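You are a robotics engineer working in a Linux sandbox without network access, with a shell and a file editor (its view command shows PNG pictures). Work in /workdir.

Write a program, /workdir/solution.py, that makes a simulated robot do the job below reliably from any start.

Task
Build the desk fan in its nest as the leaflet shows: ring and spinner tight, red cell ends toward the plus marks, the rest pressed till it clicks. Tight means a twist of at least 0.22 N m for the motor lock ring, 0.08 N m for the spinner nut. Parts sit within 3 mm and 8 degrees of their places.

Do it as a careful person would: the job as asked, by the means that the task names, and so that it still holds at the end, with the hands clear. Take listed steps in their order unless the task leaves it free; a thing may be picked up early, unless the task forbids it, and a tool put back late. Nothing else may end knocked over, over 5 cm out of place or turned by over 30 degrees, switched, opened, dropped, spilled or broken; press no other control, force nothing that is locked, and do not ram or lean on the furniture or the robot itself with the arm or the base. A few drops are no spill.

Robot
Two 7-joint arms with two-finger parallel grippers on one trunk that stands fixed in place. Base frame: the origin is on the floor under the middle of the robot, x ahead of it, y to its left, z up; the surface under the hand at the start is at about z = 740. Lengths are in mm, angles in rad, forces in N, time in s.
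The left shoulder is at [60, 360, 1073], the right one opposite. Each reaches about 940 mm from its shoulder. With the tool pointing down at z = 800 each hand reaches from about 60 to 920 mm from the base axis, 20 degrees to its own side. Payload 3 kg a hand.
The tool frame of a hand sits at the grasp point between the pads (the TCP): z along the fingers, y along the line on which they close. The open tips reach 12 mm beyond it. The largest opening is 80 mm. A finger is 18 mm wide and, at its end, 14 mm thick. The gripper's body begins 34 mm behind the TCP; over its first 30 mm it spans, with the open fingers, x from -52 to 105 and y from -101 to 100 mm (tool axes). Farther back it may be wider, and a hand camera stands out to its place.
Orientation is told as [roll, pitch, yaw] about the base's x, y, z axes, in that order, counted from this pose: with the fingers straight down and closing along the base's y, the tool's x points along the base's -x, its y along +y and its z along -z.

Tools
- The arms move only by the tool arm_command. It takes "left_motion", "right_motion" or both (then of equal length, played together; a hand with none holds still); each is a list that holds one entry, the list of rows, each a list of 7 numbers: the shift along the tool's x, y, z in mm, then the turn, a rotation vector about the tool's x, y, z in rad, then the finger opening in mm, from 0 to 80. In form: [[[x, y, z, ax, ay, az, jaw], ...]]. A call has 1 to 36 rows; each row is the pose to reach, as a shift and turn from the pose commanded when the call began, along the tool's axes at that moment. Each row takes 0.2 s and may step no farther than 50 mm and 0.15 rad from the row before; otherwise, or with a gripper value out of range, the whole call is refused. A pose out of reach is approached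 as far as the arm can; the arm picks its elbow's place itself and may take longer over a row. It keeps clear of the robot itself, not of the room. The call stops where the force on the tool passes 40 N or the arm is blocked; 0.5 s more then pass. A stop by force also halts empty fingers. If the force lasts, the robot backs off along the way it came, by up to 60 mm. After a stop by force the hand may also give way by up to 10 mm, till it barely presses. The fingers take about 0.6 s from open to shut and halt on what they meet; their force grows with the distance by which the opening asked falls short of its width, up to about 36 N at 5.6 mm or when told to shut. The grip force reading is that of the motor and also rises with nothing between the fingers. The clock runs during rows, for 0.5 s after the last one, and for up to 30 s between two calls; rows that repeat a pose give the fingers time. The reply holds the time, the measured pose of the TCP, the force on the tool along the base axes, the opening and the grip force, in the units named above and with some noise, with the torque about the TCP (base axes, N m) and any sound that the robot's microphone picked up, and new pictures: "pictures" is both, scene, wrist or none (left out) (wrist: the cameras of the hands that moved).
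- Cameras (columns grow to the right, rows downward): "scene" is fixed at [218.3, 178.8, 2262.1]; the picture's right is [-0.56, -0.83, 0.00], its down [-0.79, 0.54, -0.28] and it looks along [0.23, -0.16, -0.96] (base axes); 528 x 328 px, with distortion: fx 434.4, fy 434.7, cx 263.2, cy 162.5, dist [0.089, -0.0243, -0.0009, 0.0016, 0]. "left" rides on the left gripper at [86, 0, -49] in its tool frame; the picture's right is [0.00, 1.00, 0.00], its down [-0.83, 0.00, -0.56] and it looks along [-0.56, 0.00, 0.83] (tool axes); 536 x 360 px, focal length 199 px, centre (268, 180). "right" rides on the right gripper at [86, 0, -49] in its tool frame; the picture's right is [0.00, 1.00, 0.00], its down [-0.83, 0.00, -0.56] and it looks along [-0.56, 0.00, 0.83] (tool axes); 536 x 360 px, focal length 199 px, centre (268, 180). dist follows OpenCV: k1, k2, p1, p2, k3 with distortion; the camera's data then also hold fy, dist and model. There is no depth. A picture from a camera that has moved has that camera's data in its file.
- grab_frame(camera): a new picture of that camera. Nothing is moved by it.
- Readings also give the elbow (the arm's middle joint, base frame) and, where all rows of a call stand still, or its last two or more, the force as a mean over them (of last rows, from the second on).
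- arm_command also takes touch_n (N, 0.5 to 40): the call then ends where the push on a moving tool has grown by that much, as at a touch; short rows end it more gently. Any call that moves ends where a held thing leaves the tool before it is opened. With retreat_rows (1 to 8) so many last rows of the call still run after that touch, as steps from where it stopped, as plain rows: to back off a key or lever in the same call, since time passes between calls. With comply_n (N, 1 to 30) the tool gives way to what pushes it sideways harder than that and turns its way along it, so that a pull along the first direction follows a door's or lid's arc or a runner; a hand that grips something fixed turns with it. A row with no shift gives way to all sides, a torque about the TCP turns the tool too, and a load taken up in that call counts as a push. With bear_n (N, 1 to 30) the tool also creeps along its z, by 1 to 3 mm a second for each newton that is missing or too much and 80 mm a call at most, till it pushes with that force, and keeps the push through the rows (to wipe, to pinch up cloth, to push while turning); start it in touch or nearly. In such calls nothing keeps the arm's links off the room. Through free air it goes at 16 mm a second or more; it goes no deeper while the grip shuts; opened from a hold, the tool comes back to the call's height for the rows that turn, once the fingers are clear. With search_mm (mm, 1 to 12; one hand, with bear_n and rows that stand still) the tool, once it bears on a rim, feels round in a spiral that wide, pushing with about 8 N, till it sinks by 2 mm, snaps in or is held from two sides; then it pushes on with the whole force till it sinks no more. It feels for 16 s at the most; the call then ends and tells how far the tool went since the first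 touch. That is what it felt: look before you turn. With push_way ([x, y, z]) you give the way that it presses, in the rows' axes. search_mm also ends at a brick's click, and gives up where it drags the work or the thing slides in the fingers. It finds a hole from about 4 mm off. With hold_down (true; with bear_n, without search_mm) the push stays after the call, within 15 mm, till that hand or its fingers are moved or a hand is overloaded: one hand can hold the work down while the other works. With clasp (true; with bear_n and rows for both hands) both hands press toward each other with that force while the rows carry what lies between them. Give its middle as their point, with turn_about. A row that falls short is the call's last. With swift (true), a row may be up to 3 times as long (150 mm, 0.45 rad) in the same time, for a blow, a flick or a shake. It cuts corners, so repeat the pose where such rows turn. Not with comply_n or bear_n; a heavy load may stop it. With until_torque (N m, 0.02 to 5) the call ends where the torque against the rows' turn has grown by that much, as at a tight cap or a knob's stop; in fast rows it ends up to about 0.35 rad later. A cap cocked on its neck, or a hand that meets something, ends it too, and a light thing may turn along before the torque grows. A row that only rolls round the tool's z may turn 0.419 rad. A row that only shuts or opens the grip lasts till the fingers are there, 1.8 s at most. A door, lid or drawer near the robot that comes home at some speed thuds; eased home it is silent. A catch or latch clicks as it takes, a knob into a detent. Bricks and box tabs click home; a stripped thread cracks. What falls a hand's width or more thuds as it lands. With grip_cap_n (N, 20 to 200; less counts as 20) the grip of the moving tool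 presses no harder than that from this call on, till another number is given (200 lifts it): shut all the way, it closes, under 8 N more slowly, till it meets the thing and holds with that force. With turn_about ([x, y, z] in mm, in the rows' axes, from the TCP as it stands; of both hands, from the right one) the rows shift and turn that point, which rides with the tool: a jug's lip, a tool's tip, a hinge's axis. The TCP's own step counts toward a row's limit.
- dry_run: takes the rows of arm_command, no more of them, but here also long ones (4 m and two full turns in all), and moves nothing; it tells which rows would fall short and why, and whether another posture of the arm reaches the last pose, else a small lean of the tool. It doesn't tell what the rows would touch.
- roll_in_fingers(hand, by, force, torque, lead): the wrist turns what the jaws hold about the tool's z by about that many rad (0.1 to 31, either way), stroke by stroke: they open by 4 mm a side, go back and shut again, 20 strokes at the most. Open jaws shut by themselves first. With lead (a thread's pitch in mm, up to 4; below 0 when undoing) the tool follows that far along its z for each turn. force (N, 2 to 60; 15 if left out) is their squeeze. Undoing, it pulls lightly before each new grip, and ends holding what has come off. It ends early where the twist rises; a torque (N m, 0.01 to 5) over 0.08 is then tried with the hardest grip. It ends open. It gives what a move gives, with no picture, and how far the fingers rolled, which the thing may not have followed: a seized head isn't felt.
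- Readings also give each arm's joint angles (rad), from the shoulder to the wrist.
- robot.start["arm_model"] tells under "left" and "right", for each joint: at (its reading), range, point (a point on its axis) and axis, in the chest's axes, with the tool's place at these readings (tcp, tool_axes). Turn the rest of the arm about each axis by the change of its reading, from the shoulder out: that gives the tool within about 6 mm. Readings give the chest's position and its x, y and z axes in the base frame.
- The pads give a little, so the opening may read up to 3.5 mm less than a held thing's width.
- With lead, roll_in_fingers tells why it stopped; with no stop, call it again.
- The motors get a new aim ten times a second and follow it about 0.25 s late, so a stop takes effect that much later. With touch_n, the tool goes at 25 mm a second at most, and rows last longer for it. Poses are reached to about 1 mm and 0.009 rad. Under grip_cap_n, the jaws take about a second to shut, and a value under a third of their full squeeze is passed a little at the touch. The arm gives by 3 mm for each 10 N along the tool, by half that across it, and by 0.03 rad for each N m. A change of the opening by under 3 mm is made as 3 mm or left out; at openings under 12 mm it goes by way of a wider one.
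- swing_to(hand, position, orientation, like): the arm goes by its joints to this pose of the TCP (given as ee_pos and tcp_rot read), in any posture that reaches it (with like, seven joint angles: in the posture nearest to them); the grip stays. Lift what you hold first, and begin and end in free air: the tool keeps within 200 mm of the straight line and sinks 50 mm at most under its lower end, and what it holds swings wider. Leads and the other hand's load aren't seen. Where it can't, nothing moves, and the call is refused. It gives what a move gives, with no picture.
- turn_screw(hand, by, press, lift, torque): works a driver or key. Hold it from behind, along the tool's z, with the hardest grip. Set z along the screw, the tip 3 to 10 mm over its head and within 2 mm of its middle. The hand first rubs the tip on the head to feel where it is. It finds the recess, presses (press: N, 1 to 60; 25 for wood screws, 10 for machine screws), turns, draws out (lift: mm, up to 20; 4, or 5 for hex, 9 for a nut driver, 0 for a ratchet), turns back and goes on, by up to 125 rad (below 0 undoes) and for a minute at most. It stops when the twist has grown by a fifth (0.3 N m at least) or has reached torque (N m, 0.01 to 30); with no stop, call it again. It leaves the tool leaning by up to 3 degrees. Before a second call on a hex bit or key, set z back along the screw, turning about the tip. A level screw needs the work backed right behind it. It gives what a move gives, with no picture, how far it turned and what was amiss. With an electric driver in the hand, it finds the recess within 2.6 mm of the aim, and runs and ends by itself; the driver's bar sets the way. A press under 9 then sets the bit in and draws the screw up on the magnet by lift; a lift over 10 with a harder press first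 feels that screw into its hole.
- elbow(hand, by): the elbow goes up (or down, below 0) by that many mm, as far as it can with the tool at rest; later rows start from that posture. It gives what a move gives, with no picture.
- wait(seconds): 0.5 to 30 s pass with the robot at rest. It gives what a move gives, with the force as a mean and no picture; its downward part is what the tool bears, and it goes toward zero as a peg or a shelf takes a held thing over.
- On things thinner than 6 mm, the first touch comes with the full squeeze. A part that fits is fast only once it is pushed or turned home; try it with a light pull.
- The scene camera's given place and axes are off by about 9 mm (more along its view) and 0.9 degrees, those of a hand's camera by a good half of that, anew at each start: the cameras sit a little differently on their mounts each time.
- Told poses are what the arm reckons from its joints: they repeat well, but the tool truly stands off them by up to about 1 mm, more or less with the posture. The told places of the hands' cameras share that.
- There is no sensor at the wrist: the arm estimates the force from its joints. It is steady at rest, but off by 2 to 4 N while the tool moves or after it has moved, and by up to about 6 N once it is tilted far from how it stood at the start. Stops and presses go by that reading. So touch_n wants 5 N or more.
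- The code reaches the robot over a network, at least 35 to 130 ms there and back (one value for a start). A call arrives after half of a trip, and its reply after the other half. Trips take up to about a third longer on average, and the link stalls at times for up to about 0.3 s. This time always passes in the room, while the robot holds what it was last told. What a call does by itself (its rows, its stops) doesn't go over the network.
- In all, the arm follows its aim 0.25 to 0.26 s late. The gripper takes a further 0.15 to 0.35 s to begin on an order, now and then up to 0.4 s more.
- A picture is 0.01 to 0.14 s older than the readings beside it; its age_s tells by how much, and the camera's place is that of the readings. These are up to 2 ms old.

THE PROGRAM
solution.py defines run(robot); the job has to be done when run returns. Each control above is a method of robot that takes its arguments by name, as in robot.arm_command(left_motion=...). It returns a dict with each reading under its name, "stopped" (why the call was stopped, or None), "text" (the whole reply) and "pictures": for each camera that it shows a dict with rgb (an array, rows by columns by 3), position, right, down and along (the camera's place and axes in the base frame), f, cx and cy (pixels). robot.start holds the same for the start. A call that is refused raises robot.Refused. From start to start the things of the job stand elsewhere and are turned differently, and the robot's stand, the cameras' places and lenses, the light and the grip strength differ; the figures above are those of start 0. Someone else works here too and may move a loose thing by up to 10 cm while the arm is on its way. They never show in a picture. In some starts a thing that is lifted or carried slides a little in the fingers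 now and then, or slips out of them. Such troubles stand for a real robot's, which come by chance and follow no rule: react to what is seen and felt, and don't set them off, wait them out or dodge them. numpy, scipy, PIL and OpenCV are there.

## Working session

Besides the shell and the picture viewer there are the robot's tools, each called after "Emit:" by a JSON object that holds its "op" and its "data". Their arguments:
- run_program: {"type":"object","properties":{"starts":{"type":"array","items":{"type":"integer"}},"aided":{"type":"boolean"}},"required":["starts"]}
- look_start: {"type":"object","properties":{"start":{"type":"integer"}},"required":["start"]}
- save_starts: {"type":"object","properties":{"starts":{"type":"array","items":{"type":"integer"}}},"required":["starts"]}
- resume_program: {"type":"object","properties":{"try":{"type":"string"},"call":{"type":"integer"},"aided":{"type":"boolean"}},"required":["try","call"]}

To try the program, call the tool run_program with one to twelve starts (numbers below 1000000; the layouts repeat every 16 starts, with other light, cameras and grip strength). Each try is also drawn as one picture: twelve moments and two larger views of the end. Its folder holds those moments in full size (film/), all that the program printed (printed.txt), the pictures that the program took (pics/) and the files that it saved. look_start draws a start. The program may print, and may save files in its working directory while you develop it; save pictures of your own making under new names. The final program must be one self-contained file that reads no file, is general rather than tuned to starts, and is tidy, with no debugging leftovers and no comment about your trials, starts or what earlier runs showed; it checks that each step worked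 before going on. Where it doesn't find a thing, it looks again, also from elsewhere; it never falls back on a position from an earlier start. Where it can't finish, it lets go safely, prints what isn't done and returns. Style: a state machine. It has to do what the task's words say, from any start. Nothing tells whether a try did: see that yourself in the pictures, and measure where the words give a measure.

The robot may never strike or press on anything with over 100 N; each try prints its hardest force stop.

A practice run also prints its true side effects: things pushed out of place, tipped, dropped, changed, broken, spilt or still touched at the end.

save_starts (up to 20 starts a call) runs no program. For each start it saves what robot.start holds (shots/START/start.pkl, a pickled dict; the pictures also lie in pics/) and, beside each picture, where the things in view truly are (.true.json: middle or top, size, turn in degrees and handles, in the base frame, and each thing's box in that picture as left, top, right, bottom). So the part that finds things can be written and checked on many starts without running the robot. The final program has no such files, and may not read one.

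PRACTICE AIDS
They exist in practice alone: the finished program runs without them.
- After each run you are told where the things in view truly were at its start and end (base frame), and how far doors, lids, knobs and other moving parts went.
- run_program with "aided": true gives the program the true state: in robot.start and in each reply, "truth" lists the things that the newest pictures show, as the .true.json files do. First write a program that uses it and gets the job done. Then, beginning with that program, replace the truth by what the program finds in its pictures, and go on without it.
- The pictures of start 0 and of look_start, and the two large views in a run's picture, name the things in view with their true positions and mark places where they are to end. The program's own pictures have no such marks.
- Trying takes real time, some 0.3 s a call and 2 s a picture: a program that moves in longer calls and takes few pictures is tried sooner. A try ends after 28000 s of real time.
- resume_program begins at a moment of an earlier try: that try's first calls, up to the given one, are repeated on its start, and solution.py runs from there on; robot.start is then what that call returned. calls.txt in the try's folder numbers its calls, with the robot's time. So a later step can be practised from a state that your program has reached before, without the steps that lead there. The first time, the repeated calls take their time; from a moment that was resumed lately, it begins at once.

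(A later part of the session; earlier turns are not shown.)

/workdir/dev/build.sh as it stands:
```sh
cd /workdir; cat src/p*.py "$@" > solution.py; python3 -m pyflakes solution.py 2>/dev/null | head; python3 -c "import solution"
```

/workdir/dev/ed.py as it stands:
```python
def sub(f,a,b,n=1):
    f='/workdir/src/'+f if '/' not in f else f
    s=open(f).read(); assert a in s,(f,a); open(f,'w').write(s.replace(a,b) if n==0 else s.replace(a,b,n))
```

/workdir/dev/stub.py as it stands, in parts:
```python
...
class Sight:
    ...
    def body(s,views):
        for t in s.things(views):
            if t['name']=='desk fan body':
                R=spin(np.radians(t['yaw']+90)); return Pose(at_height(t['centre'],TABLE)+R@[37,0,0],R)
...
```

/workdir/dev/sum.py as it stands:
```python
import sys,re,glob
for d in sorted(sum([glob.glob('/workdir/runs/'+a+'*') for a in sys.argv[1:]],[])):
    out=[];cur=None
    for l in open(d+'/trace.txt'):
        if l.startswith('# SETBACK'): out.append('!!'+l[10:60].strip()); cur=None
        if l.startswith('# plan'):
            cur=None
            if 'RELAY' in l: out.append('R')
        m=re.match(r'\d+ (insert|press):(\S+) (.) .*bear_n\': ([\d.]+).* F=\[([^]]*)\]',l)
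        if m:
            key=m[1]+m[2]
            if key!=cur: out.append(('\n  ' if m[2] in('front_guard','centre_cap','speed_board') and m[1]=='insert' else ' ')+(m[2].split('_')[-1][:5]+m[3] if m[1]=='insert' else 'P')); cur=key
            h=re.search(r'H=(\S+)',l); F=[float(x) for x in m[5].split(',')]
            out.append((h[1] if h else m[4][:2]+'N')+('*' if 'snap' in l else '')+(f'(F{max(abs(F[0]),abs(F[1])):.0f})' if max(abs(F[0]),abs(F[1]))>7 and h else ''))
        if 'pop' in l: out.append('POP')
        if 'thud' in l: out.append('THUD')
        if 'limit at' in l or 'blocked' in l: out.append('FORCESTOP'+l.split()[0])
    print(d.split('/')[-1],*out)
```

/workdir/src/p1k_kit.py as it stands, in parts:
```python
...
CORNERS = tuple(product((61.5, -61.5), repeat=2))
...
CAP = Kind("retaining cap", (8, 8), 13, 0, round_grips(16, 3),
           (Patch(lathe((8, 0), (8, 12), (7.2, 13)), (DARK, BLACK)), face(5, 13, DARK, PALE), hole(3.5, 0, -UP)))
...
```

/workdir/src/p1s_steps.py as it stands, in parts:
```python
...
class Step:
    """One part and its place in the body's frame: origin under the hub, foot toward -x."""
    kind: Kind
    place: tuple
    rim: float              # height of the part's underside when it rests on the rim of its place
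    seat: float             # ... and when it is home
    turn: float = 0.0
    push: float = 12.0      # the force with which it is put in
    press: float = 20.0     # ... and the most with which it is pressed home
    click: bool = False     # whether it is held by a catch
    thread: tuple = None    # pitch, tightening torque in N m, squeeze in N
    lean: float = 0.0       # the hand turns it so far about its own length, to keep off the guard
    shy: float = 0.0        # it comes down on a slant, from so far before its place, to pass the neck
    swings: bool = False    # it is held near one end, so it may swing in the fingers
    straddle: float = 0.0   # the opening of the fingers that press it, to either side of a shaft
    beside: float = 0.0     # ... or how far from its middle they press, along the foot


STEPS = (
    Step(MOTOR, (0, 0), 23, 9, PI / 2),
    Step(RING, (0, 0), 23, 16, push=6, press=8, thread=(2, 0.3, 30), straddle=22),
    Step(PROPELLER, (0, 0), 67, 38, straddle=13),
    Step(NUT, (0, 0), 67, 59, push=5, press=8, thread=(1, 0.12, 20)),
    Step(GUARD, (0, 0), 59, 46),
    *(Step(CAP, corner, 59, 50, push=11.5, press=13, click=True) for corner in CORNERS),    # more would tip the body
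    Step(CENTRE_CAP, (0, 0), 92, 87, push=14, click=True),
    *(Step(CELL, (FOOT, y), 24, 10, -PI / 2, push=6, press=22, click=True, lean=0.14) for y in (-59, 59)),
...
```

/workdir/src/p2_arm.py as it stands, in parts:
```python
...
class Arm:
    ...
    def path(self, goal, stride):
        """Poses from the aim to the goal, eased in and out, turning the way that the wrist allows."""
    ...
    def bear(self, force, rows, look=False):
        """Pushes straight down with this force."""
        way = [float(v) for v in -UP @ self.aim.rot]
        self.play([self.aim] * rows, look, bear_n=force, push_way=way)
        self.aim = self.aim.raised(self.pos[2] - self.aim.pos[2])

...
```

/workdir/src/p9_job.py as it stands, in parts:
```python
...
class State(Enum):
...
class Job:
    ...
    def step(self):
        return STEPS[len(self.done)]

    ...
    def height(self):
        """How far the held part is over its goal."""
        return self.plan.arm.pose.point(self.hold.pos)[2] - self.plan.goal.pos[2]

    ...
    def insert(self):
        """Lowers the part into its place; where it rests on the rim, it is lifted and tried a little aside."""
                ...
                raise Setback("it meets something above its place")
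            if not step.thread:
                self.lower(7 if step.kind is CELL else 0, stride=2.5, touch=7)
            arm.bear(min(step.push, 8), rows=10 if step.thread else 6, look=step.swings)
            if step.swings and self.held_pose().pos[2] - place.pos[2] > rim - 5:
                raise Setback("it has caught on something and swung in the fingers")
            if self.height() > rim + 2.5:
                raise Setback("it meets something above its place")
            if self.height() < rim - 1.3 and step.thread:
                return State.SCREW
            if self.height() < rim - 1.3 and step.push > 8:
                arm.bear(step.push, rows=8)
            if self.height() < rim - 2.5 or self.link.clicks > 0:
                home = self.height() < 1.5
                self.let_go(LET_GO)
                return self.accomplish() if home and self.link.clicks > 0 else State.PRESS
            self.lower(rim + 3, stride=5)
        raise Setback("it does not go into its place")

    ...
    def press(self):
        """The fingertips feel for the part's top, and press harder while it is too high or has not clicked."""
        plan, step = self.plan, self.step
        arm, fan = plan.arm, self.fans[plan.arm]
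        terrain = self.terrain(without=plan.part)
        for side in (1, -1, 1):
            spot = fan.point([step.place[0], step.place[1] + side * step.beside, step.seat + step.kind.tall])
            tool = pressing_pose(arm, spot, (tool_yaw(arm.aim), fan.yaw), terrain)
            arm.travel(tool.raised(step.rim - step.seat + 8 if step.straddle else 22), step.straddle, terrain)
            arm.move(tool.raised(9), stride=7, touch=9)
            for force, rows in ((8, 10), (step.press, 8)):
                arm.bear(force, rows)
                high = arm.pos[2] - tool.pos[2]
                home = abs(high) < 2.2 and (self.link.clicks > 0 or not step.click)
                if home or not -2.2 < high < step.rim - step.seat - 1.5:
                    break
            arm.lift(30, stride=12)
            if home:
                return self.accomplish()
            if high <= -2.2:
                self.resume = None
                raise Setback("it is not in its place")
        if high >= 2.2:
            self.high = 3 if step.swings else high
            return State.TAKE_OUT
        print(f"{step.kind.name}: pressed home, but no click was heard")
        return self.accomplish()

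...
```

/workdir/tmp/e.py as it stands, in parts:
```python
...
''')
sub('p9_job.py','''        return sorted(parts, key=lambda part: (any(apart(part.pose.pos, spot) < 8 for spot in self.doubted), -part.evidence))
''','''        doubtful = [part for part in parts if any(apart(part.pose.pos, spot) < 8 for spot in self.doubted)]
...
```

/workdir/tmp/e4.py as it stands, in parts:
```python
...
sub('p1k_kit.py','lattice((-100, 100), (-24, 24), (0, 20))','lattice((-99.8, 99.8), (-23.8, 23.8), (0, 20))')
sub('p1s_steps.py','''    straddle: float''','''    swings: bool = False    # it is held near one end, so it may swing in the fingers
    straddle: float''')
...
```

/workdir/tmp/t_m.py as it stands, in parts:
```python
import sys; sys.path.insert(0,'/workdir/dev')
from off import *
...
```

```bash
cd /workdir; python3 dev/sum.py 029; grep -n "retaining_cap" runs/029_start127/trace.txt | grep -E "insert|press" | head -50 | cut -c1-230
```

```text
029_start119  motorl -0.4 -0.4  P 8N R  ringl 4.7  P 8N  propel -0.2 -0.2  P 8N R  nutl 5.9  P 8N 
  guardl 0.0 -0.1  P 8N  capl 1.6 0.4*  capl 0.9 -0.2*  capl -0.2* -0.2  capl 0.9 -0.1* 
  capl 0.9 -0.2*  celll 6.0  P 8N 22N* R !!carry the part slipped out of the fingers  celll 5.4  P 8N 22N* 
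  boardr -0.8 -0.8  P 8N  coverl 1.2  P 8N 30N*  knobl 0.8 0.6  P 8N 25N*
029_start121  motorr -0.2 -0.2  P 8N  ringr 4.0  P 8N  propel -0.0 -0.0  P 8N  nutl 5.4  P 8N 
  guardl -0.0 -0.0  P 8N  capl 0.3 -0.9*  capl -0.5 -2.6*  capl 0.2* 0.2  capl 0.5* 0.5 
  capr 1.4 0.5*  cellr 6.1  P 8N 22N*  celll 5.3  P 8N 22N* 
  boardr -0.1 -0.1  P 8N  coverl 1.3  P 8N 30N* FORCESTOP403  knobr 6.9 -0.4  P 8N 25N*
029_start122  motorr 0.0 -0.1  P 8N  ringl 4.4  P 8N  proper -0.4 -0.4  P 8N  nutr 6.4  P 8N 
  guardl 14.5 14.6 14.4 14.5 14.6 14.6 14.5 14.7 14.4 14.7 14.4 14.7 14.7 14.8 14.8 14.5 14.7 !!insert it does not go into its place 
  guardl 0.1 0.1  P 8N  capl -1.1* -1.2(F8)  capl 0.5* 0.5  capl 0.1* 0.1  capl -0.1* -0.1 
  capl -1.0* -1.0 R  cellr 8.9  P 8N 22N*  cellr 5.8  P 8N 22N* 
  boardl 6.1 5.8 5.8 6.0 6.1 6.2 6.1 5.8 5.9 5.5 5.5 5.4 5.3 8.0 8.1 8.2 8.0 5.4 4.9 5.4 5.3 !!insert it does not go into its place 
  boardr -0.2 -0.2  P 8N  coverl 0.9  P 8N 30N*  knobl 11.9 2.6 1.7*  P 8N
029_start124  motorr -0.2 -0.2  P 8N  ringr 4.5  P 8N  proper 0.2 0.1  P 8N  nutr 6.5  P 8N 
  guardl -0.1 -0.0  P 8N  capl 0.6 -1.1*  capl 2.0 0.8*  capl 0.5 0.4  P 8N 13N*  capl 0.5 -0.5* 
  capl -1.4* -1.7  celll 6.2  P 8N 22N*  cellr 13.9 14.0 13.8 5.4  P 8N* 
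  boardl 4.7 -0.2  P 8N  coverl 1.1  P 8N 30N*  knobl 0.3 0.2  P 8N 25N*
029_start125  motorl -0.4 -0.5  P 8N R  ringl 4.0  P 8N  proper 0.1 0.1  P 8N  nutl 5.9  P 8N 
  guardl 0.3 0.2  P 8N  capl 1.1 -0.5*  capl 0.4 -1.2*  capl 1.2 0.1*  capr -0.4 -1.3* 
  capl 0.3 -0.5*  cellr 6.5  P 8N 22N*  cellr 6.0  P 8N 22N* 
  boardr 5.2 5.0 8.4 -0.2 -0.3  P 8N  coverl 0.9  P 8N 30N*  knobl 0.4 -0.7*
029_start126  motorr 11.6 11.5 12.5 12.4 11.7 11.0  P 8N 20N  ringr 3.9  P 8N !!approach it is not where it was seen R  proper -0.3 -0.3  P 8N  nutr 5.2  P 8N 
  guardl -0.1 -0.0  P 8N R  capl -0.3* -1.0  capr 7.7 6.9 7.9 7.6 5.5  P 8N 13N 8N 13N 8N 13N !!take_out it has stuck, and is taken out again  capr 0.1 -1.4*  capl -1.2* -1.1  capl -0.5* -0.5 
  capr 0.6 -0.5*  celll 4.1  P 8N*  cellr 5.6  P 8N 22N* 
  boardr 5.3 5.2 5.3 5.2 5.3 5.3 -0.8 -0.8  P 8N  coverl 0.9  P 8N 30N*  knobl 0.5 -0.8*
029_start127  motorl -0.4 -0.4  P 8N  ringr 3.4  P 8N  proper -0.1 -0.1  P 8N  nutr 5.8  P 8N 
  guardl -0.2 -0.2  P 8N  capl 0.1 -1.9*  capr 5.4 2.5  P 8N 13N 8N 13N 8N 13N !!take_out it has stuck, and is taken out again !!set_down the part slipped out of the fingers !!recover the part slipped out of the fingers R R R  capr 4.0 2.7  P 8N 13N 8N !!press it is not in its place  capl 4.7 2.2  P 8N !!press it is not in its place  capr 4.3 3.4  P 8N !!press it is not in its place  capl 2.0 1.0  P 8N !!press it is not in its place !!choose no hand can take it
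029_start128  motorr 12.9 11.5 11.3(F8)  P 8N  ringl 4.0  P 8N  proper 0.1 -0.0  P 8N  nutr 5.7  P 8N 
  guardl -0.1 -0.2  P 8N  capl -1.6 -2.6*(F9)  capr 0.1 -1.0*  capl 0.1* 0.1  capl 0.3 -0.8* 
  capl 1.3 0.2*  cellr 5.3  P 8N*  cellr 5.4  P 8N 22N* 
  boardr 5.4 5.4 -0.3 -0.3  P 8N  coverl 1.0  P 8N 30N*  knobl 1.2 0.7  P 8N 25N*
029_start129  motorl 11.4 10.8(F8)  P 8N 20N  ringr 3.5  P 8N  proper 16.0 -0.1(F8)  P 8N  nutr 5.7  P 8N 
  guardl 0.0 -0.2  P 8N  capl -1.0* -1.1  capl 0.1 -0.9*  capl 1.2 0.5*  capl -0.8* -0.8 
  capl -0.6* -0.6(F8) R  cellr 5.3  P 8N*  cellr 6.0  P 8N 22N* 
  boardl -0.2 -0.2  P 8N  coverl 0.9  P 8N 30N*  knobl 0.1 -0.7*
029_start130  motorr -0.2 -0.3  P 8N  ringl 4.1  P 8N  proper 26.3 7.6  P 8N  nutl 6.4  P 8N !!approach it is not where it was seen 
  guardl -0.3 0.0  P 8N  capl 0.4 -0.5*  capl -0.6 -1.7*  capl 0.1 -1.0*  capl 0.2 -0.6* 
  capl 0.0 -0.9*  celll 5.9  P 8N 22N*  cellr 6.4  P 8N 22N* 
  boardr 0.1 0.1  P 8N  coverl 0.9  P 8N 30N*  knobl 0.5 0.4  P 8N 25N*
029_start131  motorr -0.4 -0.2  P 8N  ringr 4.0  P 8N  proper -0.2 -0.3  P 8N  nutr 5.9  P 8N 
  guardl -0.0 0.2  P 8N R  capl 0.4 0.1  P 8N 13N*  capr 0.0 -1.0*  capl 1.4 0.4*  capl 1.2 0.4* 
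  capr -0.0 -1.0* R !!approach it is not where it was seen R  cellr 5.4  P 8N 22N*  celll 6.3  P 8N* 22N 
  boardr -0.0 -0.1  P 8N  coverl 0.5  P 8N 30N*  knobl 7.9 7.8 0.5 0.0  P 8N 25N*
029_start132  motorr 0.2 0.2  P 8N  ringr 5.8 4.2  P 8N  proper 22.2 -0.5  P 8N  nutl 5.5  P 8N 
  guardl 14.6 14.9 14.4 14.6 14.7 14.7 14.8 14.6 14.6 14.5 14.7 14.8 14.7 14.8 14.7 14.9 14.6 !!insert it does not go into its place 
  guardr -0.2(F8) -0.2(F9)  P 8N  capl -0.2 -1.5*  capl -0.5 -2.1*  capl -0.0 -1.0*  capl -0.0 0.1  P 8N 13N* 
  capl -0.2 -1.3  P 8N 20N* R !!carry the part slipped out of the fingers  cellr 7.7  P 8N 22N*  cellr 6.3  P 8N 22N* 
  boardr 5.1 4.8 4.3 -0.9  P 8N  coverl 1.2  P 8N 30N*  knobr 0.2 -0.0  P 8N 25N*
224:204 insert:retaining_cap l t=640.1 n=1  p=[746.4, 91.8, 831.5] r=[0.0, -0.128, -2.351] F=[1.0, -1.3, 0.8] Tz=-0.08 w=14.8 q3=0.463 H=25.4 
225:205 insert:retaining_cap l t=641.9 n=6 {'touch_n': 9} p=[746.4, 91.9, 818.2] r=[0.0, -0.127, -2.36] F=[-1.1, -2.2, 1.5] Tz=-0.09 w=14.8 q3=0.457 H=12.1 
226:206 insert:retaining_cap l t=643.8 n=7 {'touch_n': 7} p=[746.6, 92.3, 806.9] r=[0.0, -0.127, -2.36] F=[-0.1, -3.5, 3.1] Tz=-0.08 w=14.8 q3=0.452 H=0.8 
227:207 insert:retaining_cap l t=645.6 n=6 {'bear_n': 8} p=[747.4, 92.1, 806.2] r=[0.002, -0.127, -2.36] F=[-0.8, -2.2, 7.9] Tz=-0.07 w=14.8 q3=0.45 H=0.1 
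228:208 insert:retaining_cap l t=647.7 n=8 {'bear_n': 11.5} p=[748.7, 93.3, 804.2] r=[0.005, -0.124, -2.36] F=[0.2, -1.0, 11.5] Tz=-0.04 w=14.8 q3=0.449 H=-1.9 heard: snap
229:209 insert:retaining_cap l t=649.9 n=3  p=[748.4, 92.9, 805.0] r=[0.005, -0.12, -2.359] F=[-0.2, -2.4, 0.5] Tz=-0.05 w=23.9 q3=0.449 
230:210 insert:retaining_cap l t=651.5 n=5  p=[746.0, 92.7, 827.4] r=[0.002, -0.129, -2.36] F=[0.8, -3.1, -1.8] Tz=-0.17 w=23.9 q3=0.461 
231:211 insert:retaining_cap l t=652.2 n=1  p=[748.7, 92.6, 834.9] r=[0.005, -0.122, -2.36] F=[-0.2, -1.7, -1.8] Tz=-0.08 w=23.9 q3=0.461 
248:226 insert:retaining_cap r t=680.3 n=2  p=[747.7, -34.6, 830.9] r=[0.0, -0.002, 2.354] F=[2.5, 1.5, -0.6] Tz=-0.07 w=14.8 q3=0.222 H=25.5 
249:227 insert:retaining_cap r t=682.1 n=6 {'touch_n': 9} p=[747.7, -34.8, 817.5] r=[-0.002, -0.002, 2.354] F=[1.1, 1.4, 1.0] Tz=-0.11 w=14.8 q3=0.218 H=12.1 
250:228 insert:retaining_cap r t=684.0 n=7 {'touch_n': 7} p=[748.0, -34.2, 812.1] r=[-0.002, -0.002, 2.354] F=[2.0, 0.9, 4.0] Tz=-0.14 w=14.8 q3=0.218 H=6.7 stopped in row 7 (right hand): the force on the tool changed by as much a
251:229 insert:retaining_cap r t=685.8 n=6 {'bear_n': 8} p=[748.6, -34.0, 810.8] r=[-0.003, 0.0, 2.354] F=[2.4, 0.0, 6.4] Tz=-0.12 w=14.8 q3=0.218 H=5.4 
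252:230 insert:retaining_cap r t=687.9 n=8 {'bear_n': 11.5} p=[749.8, -35.2, 807.9] r=[-0.005, 0.002, 2.353] F=[3.7, -1.5, 10.0] Tz=-0.11 w=14.8 q3=0.216 H=2.5 
253:231 insert:retaining_cap r t=690.2 n=3  p=[749.9, -34.9, 809.2] r=[-0.007, 0.002, 2.353] F=[2.6, -0.7, 1.3] Tz=-0.03 w=23.2 q3=0.216 
254:232 insert:retaining_cap r t=691.8 n=5  p=[747.8, -34.4, 831.4] r=[-0.004, -0.008, 2.354] F=[1.8, 1.2, -1.3] Tz=-0.17 w=23.2 q3=0.229 
255:233 insert:retaining_cap r t=692.5 n=1  p=[749.6, -35.0, 837.8] r=[-0.007, 0.002, 2.355] F=[2.0, 1.3, -0.4] Tz=-0.23 w=23.2 q3=0.225 
257:234 press:retaining_cap r t=693.8 n=1  p=[747.2, -33.3, 836.7] r=[0.0, -0.001, 2.354] F=[2.3, 0.8, 0.3] Tz=-0.22 w=0.0 q3=0.227 
258:235 press:retaining_cap r t=694.8 n=2 {'touch_n': 9} p=[747.3, -33.3, 824.2] r=[0.0, -0.001, 2.354] F=[2.7, 0.3, 1.2] Tz=0.13 w=0.0 q3=0.223 
259:236 press:retaining_cap r t=697.4 n=10 {'bear_n': 8} p=[749.0, -34.6, 820.0] r=[-0.005, 0.002, 2.353] F=[5.1, -1.2, 7.8] Tz=-0.03 w=0.0 q3=0.222 
260:237 press:retaining_cap r t=699.5 n=8 {'bear_n': 13} p=[750.2, -34.3, 819.2] r=[-0.007, 0.005, 2.351] F=[5.0, -2.7, 12.5] Tz=-0.12 w=0.0 q3=0.222 
261:238 press:retaining_cap r t=701.1 n=5  p=[746.9, -33.3, 840.2] r=[0.0, -0.002, 2.354] F=[2.4, 0.2, -0.8] Tz=-0.25 w=0.0 q3=0.23 
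262:239 press:retaining_cap r t=701.8 n=1  p=[749.0, -34.7, 849.7] r=[-0.003, 0.01, 2.355] F=[3.0, 1.6, 0.2] Tz=-0.17 w=0.0 q3=0.227 
264:240 press:retaining_cap r t=702.6 n=1  p=[748.2, -33.8, 837.0] r=[-0.002, 0.0, 2.353] F=[2.1, 0.2, 1.6] Tz=-0.18 w=0.0 q3=0.23 
265:241 press:retaining_cap r t=703.6 n=2 {'touch_n': 9} p=[747.7, -33.7, 824.2] r=[0.0, 0.002, 2.355] F=[2.2, 1.1, 2.1] Tz=-0.08 w=0.0 q3=0.227 
266:242 press:retaining_cap r t=706.2 n=10 {'bear_n': 8} p=[749.7, -34.4, 819.9] r=[-0.006, 0.005, 2.352] F=[5.2, -2.0, 8.2] Tz=-0.03 w=0.0 q3=0.223 
267:243 press:retaining_cap r t=708.3 n=8 {'bear_n': 13} p=[750.6, -34.5, 819.0] r=[-0.007, 0.007, 2.353] F=[5.0, -3.5, 13.0] Tz=-0.09 w=0.0 q3=0.223 
268:244 press:retaining_cap r t=709.9 n=5  p=[747.5, -34.0, 840.5] r=[0.0, 0.002, 2.355] F=[1.9, 0.9, -0.4] Tz=-0.37 w=0.0 q3=0.232 
269:245 press:retaining_cap r t=710.6 n=1  p=[750.1, -34.4, 849.1] r=[-0.007, 0.005, 2.355] F=[3.3, 0.1, 0.8] Tz=-0.21 w=0.0 q3=0.234 
271:246 press:retaining_cap r t=711.4 n=1  p=[747.7, -33.5, 837.7] r=[0.0, 0.002, 2.354] F=[2.2, 2.7, -0.3] Tz=-0.12 w=0.0 q3=0.232 
272:247 press:retaining_cap r t=712.5 n=2 {'touch_n': 9} p=[746.9, -33.7, 824.0] r=[0.002, 0.002, 2.354] F=[2.7, 1.3, 1.6] Tz=-0.16 w=0.0 q3=0.23 
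273:248 press:retaining_cap r t=715.0 n=10 {'bear_n': 8} p=[749.4, -34.2, 820.1] r=[-0.006, 0.005, 2.353] F=[4.4, -0.8, 8.3] Tz=-0.12 w=0.0 q3=0.227 
274:249 press:retaining_cap r t=717.1 n=8 {'bear_n': 13} p=[750.9, -33.9, 819.2] r=[-0.007, 0.007, 2.353] F=[5.3, -2.5, 12.0] Tz=-0.22 w=0.0 q3=0.227 
275:250 press:retaining_cap r t=718.7 n=5  p=[747.2, -33.0, 839.3] r=[0.0, 0.002, 2.354] F=[2.1, 0.3, 0.0] Tz=-0.07 w=0.0 q3=0.236 
276:251 press:retaining_cap r t=719.5 n=1  p=[750.1, -34.9, 849.1] r=[-0.005, 0.005, 2.354] F=[4.0, 1.7, -1.5] Tz=-0.26 w=0.0 q3=0.237 
620:583 insert:retaining_cap r t=1470.4 n=1  p=[744.3, -32.7, 829.1] r=[-0.004, 0.003, 2.355] F=[3.0, 0.7, 0.1] Tz=-0.24 w=14.8 q3=-0.124 H=24.5 
621:584 insert:retaining_cap r t=1472.1 n=6 {'touch_n': 9} p=[744.5, -32.7, 816.3] r=[-0.004, 0.003, 2.355] F=[3.3, 0.7, 0.1] Tz=-0.26 w=14.8 q3=-0.119 H=11.7 
622:585 insert:retaining_cap r t=1474.2 n=7 {'touch_n': 7} p=[745.4, -32.9, 810.8] r=[-0.01, 0.007, 2.353] F=[4.7, 1.8, 2.4] Tz=-0.15 w=14.8 q3=-0.117 H=6.2 stopped in row 7 (right hand): the force on the tool changed by as much a
623:586 insert:retaining_cap r t=1475.9 n=6 {'bear_n': 8} p=[745.9, -33.7, 808.6] r=[-0.007, 0.007, 2.353] F=[3.5, 0.1, 7.3] Tz=-0.14 w=14.8 q3=-0.117 H=4.0 
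624:587 insert:retaining_cap r t=1478.1 n=8 {'bear_n': 11.5} p=[747.3, -34.0, 807.3] r=[-0.009, 0.009, 2.351] F=[5.1, -3.5, 11.6] Tz=-0.14 w=14.8 q3=-0.117 H=2.7 
625:588 insert:retaining_cap r t=1480.9 n=3  p=[747.1, -33.1, 809.2] r=[-0.009, 0.009, 2.351] F=[3.1, 0.7, -1.1] Tz=-0.27 w=23.9 q3=-0.115 
626:589 insert:retaining_cap r t=1482.5 n=5  p=[744.5, -33.1, 829.7] r=[-0.002, 0.005, 2.351] F=[3.3, 0.4, -1.7] Tz=-0.29 w=23.9 q3=-0.112 
627:590 insert:retaining_cap r t=1483.2 n=1  p=[747.3, -33.1, 839.5] r=[-0.009, 0.009, 2.351] F=[3.1, 0.5, 0.2] Tz=-0.33 w=23.9 q3=-0.112 
629:591 press:retaining_cap r t=1484.5 n=1  p=[745.1, -32.9, 837.5] r=[0.0, -0.003, 2.353] F=[2.3, 0.2, -0.7] Tz=-0.28 w=0.0 q3=-0.106 
630:592 press:retaining_cap r t=1485.5 n=2 {'touch_n': 9} p=[745.0, -32.7, 823.6] r=[0.0, -0.003, 2.353] F=[1.4, 0.2, 0.4] Tz=-0.17 w=0.0 q3=-0.101 
631:593 press:retaining_cap r t=1488.1 n=10 {'bear_n': 8} p=[745.9, -33.7, 817.0] r=[0.0, 0.0, 2.353] F=[4.0, -1.9, 8.0] Tz=-0.25 w=0.0 q3=-0.101 
632:594 press:retaining_cap r t=1490.3 n=8 {'bear_n': 13} p=[747.2, -34.2, 815.6] r=[-0.002, 0.0, 2.353] F=[3.9, -4.2, 12.8] Tz=-0.14 w=0.0 q3=-0.099 
633:595 press:retaining_cap r t=1491.8 n=5  p=[744.7, -32.9, 838.8] r=[0.0, -0.004, 2.353] F=[5.1, 0.9, 0.7] Tz=-0.3 w=0.0 q3=-0.096 
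634:596 press:retaining_cap r t=1492.5 n=1  p=[746.5, -34.0, 844.9] r=[0.0, -0.004, 2.353] F=[3.8, -0.3, -1.3] Tz=-0.26 w=0.0 q3=-0.096 
636:597 press:retaining_cap r t=1493.5 n=1  p=[744.5, -32.8, 836.3] r=[0.005, 0.005, 2.351] F=[3.4, 2.5, 0.8] Tz=-0.17 w=0.0 q3=-0.098 
637:598 press:retaining_cap r t=1494.5 n=2 {'touch_n': 9} p=[744.6, -32.8, 823.9] r=[0.004, 0.005, 2.352] F=[4.4, 0.8, 0.5] Tz=-0.17 w=0.0 q3=-0.094 
```

View /workdir/start0/pics/000_scene.png

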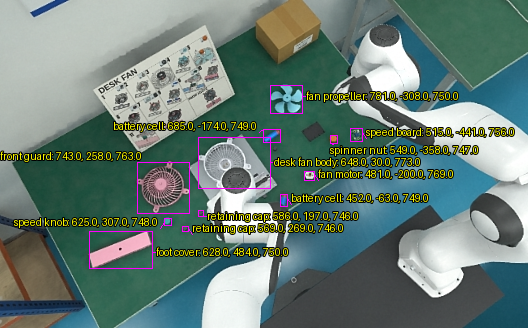

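```bash
cd /workdir; cat > tmp/t_c2.py <<'E'
import re,glob,numpy as np
rows=[]
for f in sorted(glob.glob('/workdir/runs/02[2-9]_*/trace.txt')):
    L=open(f).read().split('\n')
    for i,l in enumerate(L):
        if 'insert:retaining_cap' in l and "'bear_n': 8}" in l and 'H=' in l and 'H=' in L[i-1]:
            H=lambda l: float(re.search(r'H=([-\d.]+)',l).group(1))
            rows.append((H(l),H(L[i-1]),'stopped' in L[i-1],f[14:26],l.split()[0],l.split()[2],'snap' in l+L[i-1]+L[i+1], H(L[i+1]) if 'bear_n' in L[i+1] else None))
rows.sort(key=lambda r:-r[0])
print(len(rows))
for r in rows[:34]: print(r)
print('big slides',[r for r in rows if r[1]-r[0]>1.8])
E
python3 tmp/t_c2.py; cat dev/ed.py
```

```text
157
(7.9, 8.2, True, '029_start126', '293', 'r', False, None)
(7.7, 8.2, True, '029_start126', '288', 'r', False, 6.9)
(7.6, 8.5, True, '029_start126', '297', 'r', False, 5.5)
(5.4, 6.7, True, '029_start127', '229', 'r', False, 2.5)
(4.7, 6.4, True, '029_start127', '670', 'l', False, 2.2)
(4.3, 4.7, True, '023_start5/t', '929', 'l', False, 4.2)
(4.3, 5.3, True, '029_start127', '771', 'r', False, 3.4)
(4.0, 6.2, True, '029_start127', '586', 'r', False, 2.7)
(2.0, 2.1, False, '029_start124', '226', 'l', True, 0.8)
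(2.0, 2.4, False, '029_start127', '849', 'l', False, 1.0)
(1.9, 8.2, True, '028_start121', '270', 'l', True, 0.5)
(1.7, 1.8, False, '025_start111', '389', 'l', False, 1.6)
(1.6, 1.7, False, '029_start119', '236', 'l', True, 0.4)
(1.5, 1.7, False, '028_start122', '409', 'l', True, 0.8)
(1.4, 7.6, True, '029_start131', '272', 'l', True, 0.4)
(1.3, 1.4, False, '028_start119', '257', 'l', True, -0.5)
(1.2, 1.4, False, '025_start107', '208', 'l', True, -0.3)
(1.2, 1.3, False, '028_start113', '268', 'l', True, 0.4)
(1.2, 1.5, True, '029_start125', '266', 'l', True, 0.1)
(1.2, 1.3, False, '029_start129', '248', 'l', True, 0.5)
(1.2, 1.3, False, '029_start131', '292', 'l', True, 0.4)
(1.1, 1.5, False, '025_start104', '243', 'l', True, -0.3)
(1.1, 1.5, False, '025_start105', '222', 'l', True, 0.4)
(1.1, 1.3, True, '028_start123', '207', 'l', False, 0.8)
(1.1, 1.4, False, '029_start125', '223', 'l', True, -0.5)
(0.9, 7.0, True, '028_start119', '277', 'l', True, -0.2)
(0.9, 1.2, False, '029_start119', '256', 'l', True, -0.2)
(0.9, 1.1, False, '029_start119', '296', 'l', True, -0.1)
(0.8, 1.0, False, '025_start104', '264', 'l', True, -0.5)
(0.8, 0.9, False, '028_start112', '251', 'l', True, -0.5)
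(0.7, 0.8, False, '025_start101', '316', 'l', True, -0.3)
(0.7, 1.1, False, '028_start117', '279', 'l', True, -0.2)
(0.7, 1.1, False, '028_start120', '258', 'l', True, -1.2)
(0.6, 0.9, False, '029_start124', '206', 'l', True, -1.1)
big slides [(4.0, 6.2, True, '029_start127', '586', 'r', False, 2.7), (1.9, 8.2, True, '028_start121', '270', 'l', True, 0.5), (1.4, 7.6, True, '029_start131', '272', 'l', True, 0.4), (0.9, 7.0, True, '028_start119', '277', 'l', True, -0.2), (0.4, 6.8, True, '025_start103', '277', 'l', True, -0.7), (0.4, 6.7, True, '029_start131', '220', 'l', False, 0.1), (0.3, 6.1, True, '029_start121', '209', 'l', True, -0.9), (0.2, 6.0, True, '025_start111', '342', 'r', True, -0.9), (0.2, 6.6, True, '028_start113', '248', 'l', True, -0.6), (0.1, 6.4, True, '023_start5/t', '775', 'l', True, -1.0), (0.1, 6.6, True, '029_start126', '411', 'r', True, -1.4), (-0.2, 6.5, True, '025_start102', '287', 'l', True, -0.3), (-0.2, 6.3, True, '028_start123', '272', 'r', True, -0.9), (-0.6, 4.4, True, '029_start130', '244', 'l', True, -1.7), (-0.8, 1.1, False, '028_start117', '236', 'l', True, -1.1), (-0.8, 6.1, True, '029_start129', '268', 'l', True, -0.8), (-1.0, 5.6, True, '025_start105', '262', 'l', True, -1.0), (-1.0, 6.3, True, '029_start129', '207', 'l', True, -1.1), (-1.1, 6.4, True, '029_start122', '309', 'l', True, -1.2), (-1.3, 6.5, True, '028_start122', '297', 'l', True, -1.3), (-1.4, 0.5, False, '025_start105', '284', 'l', True, -1.4), (-1.6, 0.5, False, '028_start114', '231', 'l', True, -2.0), (-1.6, 4.9, True, '029_start128', '214', 'l', True, -2.6), (-1.9, 0.4, False, '028_start117', '257', 'l', True, -2.0)]
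def sub(f,a,b,n=1):
    f='/workdir/src/'+f if '/' not in f else f
    s=open(f).read(); assert a in s,(f,a); open(f,'w').write(s.replace(a,b) if n==0 else s.replace(a,b,n))
```

```bash
cd /workdir; cp -r src src_old4; cat > tmp/e1.py <<'E'
import sys; sys.path.insert(0,'/workdir/dev')
from ed import sub
sub('p1s_steps.py','''    turn: float = 0.0
''','''    turn: float = 0.0
    entry: float = 2.5      # it has found its way in once it has sunk so far below the rim
''')
sub('p1s_steps.py','''    *(Step(CAP, corner, 59, 50, push=11.5, press=13, click=True) for corner in CORNERS),    # more would tip the body
''','''    # More force on a corner, or this much on a cap that has not slid down its post, would tip the body.
    *(Step(CAP, corner, 59, 50, entry=6.5, push=11.5, press=13, click=True) for corner in CORNERS),
''')
sub('p9_job.py','''            if self.height() < rim - 1.3 and step.thread:
                return State.SCREW
            if self.height() < rim - 1.3 and step.push > 8:
                arm.bear(step.push, rows=8)
            if self.height() < rim - 2.5 or self.link.clicks > 0:
''','''            if self.height() < step.inside + 1.2:
                if step.thread:
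                    return State.SCREW
                if step.push > 8:
                    arm.bear(step.push, rows=8)
            if self.height() < step.inside or self.link.clicks > 0:
''')
sub('p9_job.py','''not -2.2 < high < step.rim - step.seat - 1.5:''','''not -2.2 < high < step.inside + 1:''')
sub('p1s_steps.py','''    beside: float = 0.0     # ... or how far from its middle they press, along the foot
''','''    beside: float = 0.0     # ... or how far from its middle they press, along the foot

    @property
    def inside(self):
        """The height over its seat below which the part has found its way in."""
        return self.rim - self.entry - self.seat
''')
E
python3 tmp/e1.py; sh dev/build.sh dev/trace.py; diff -r src src_old4
```

```text
diff -r src/p1s_steps.py src_old4/p1s_steps.py
13d12
<     entry: float = 2.5      # it has found its way in once it has sunk so far below the rim
24,28d22
<     @property
<     def inside(self):
<         """The height over its seat below which the part has found its way in."""
<         return self.rim - self.entry - self.seat
< 
36,37c30
<     # More force on a corner, or this much on a cap that has not slid down its post, would tip the body.
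<     *(Step(CAP, corner, 59, 50, entry=6.5, push=11.5, press=13, click=True) for corner in CORNERS),
---
>     *(Step(CAP, corner, 59, 50, push=11.5, press=13, click=True) for corner in CORNERS),    # more would tip the body
diff -r src/p9_job.py src_old4/p9_job.py
308,313c308,312
<             if self.height() < step.inside + 1.2:
<                 if step.thread:
<                     return State.SCREW
<                 if step.push > 8:
<                     arm.bear(step.push, rows=8)
<             if self.height() < step.inside or self.link.clicks > 0:
---
>             if self.height() < rim - 1.3 and step.thread:
>                 return State.SCREW
>             if self.height() < rim - 1.3 and step.push > 8:
>                 arm.bear(step.push, rows=8)
>             if self.height() < rim - 2.5 or self.link.clicks > 0:
368c367
<                 if home or not -2.2 < high < step.inside + 1:
---
>                 if home or not -2.2 < high < step.rim - step.seat - 1.5:
```

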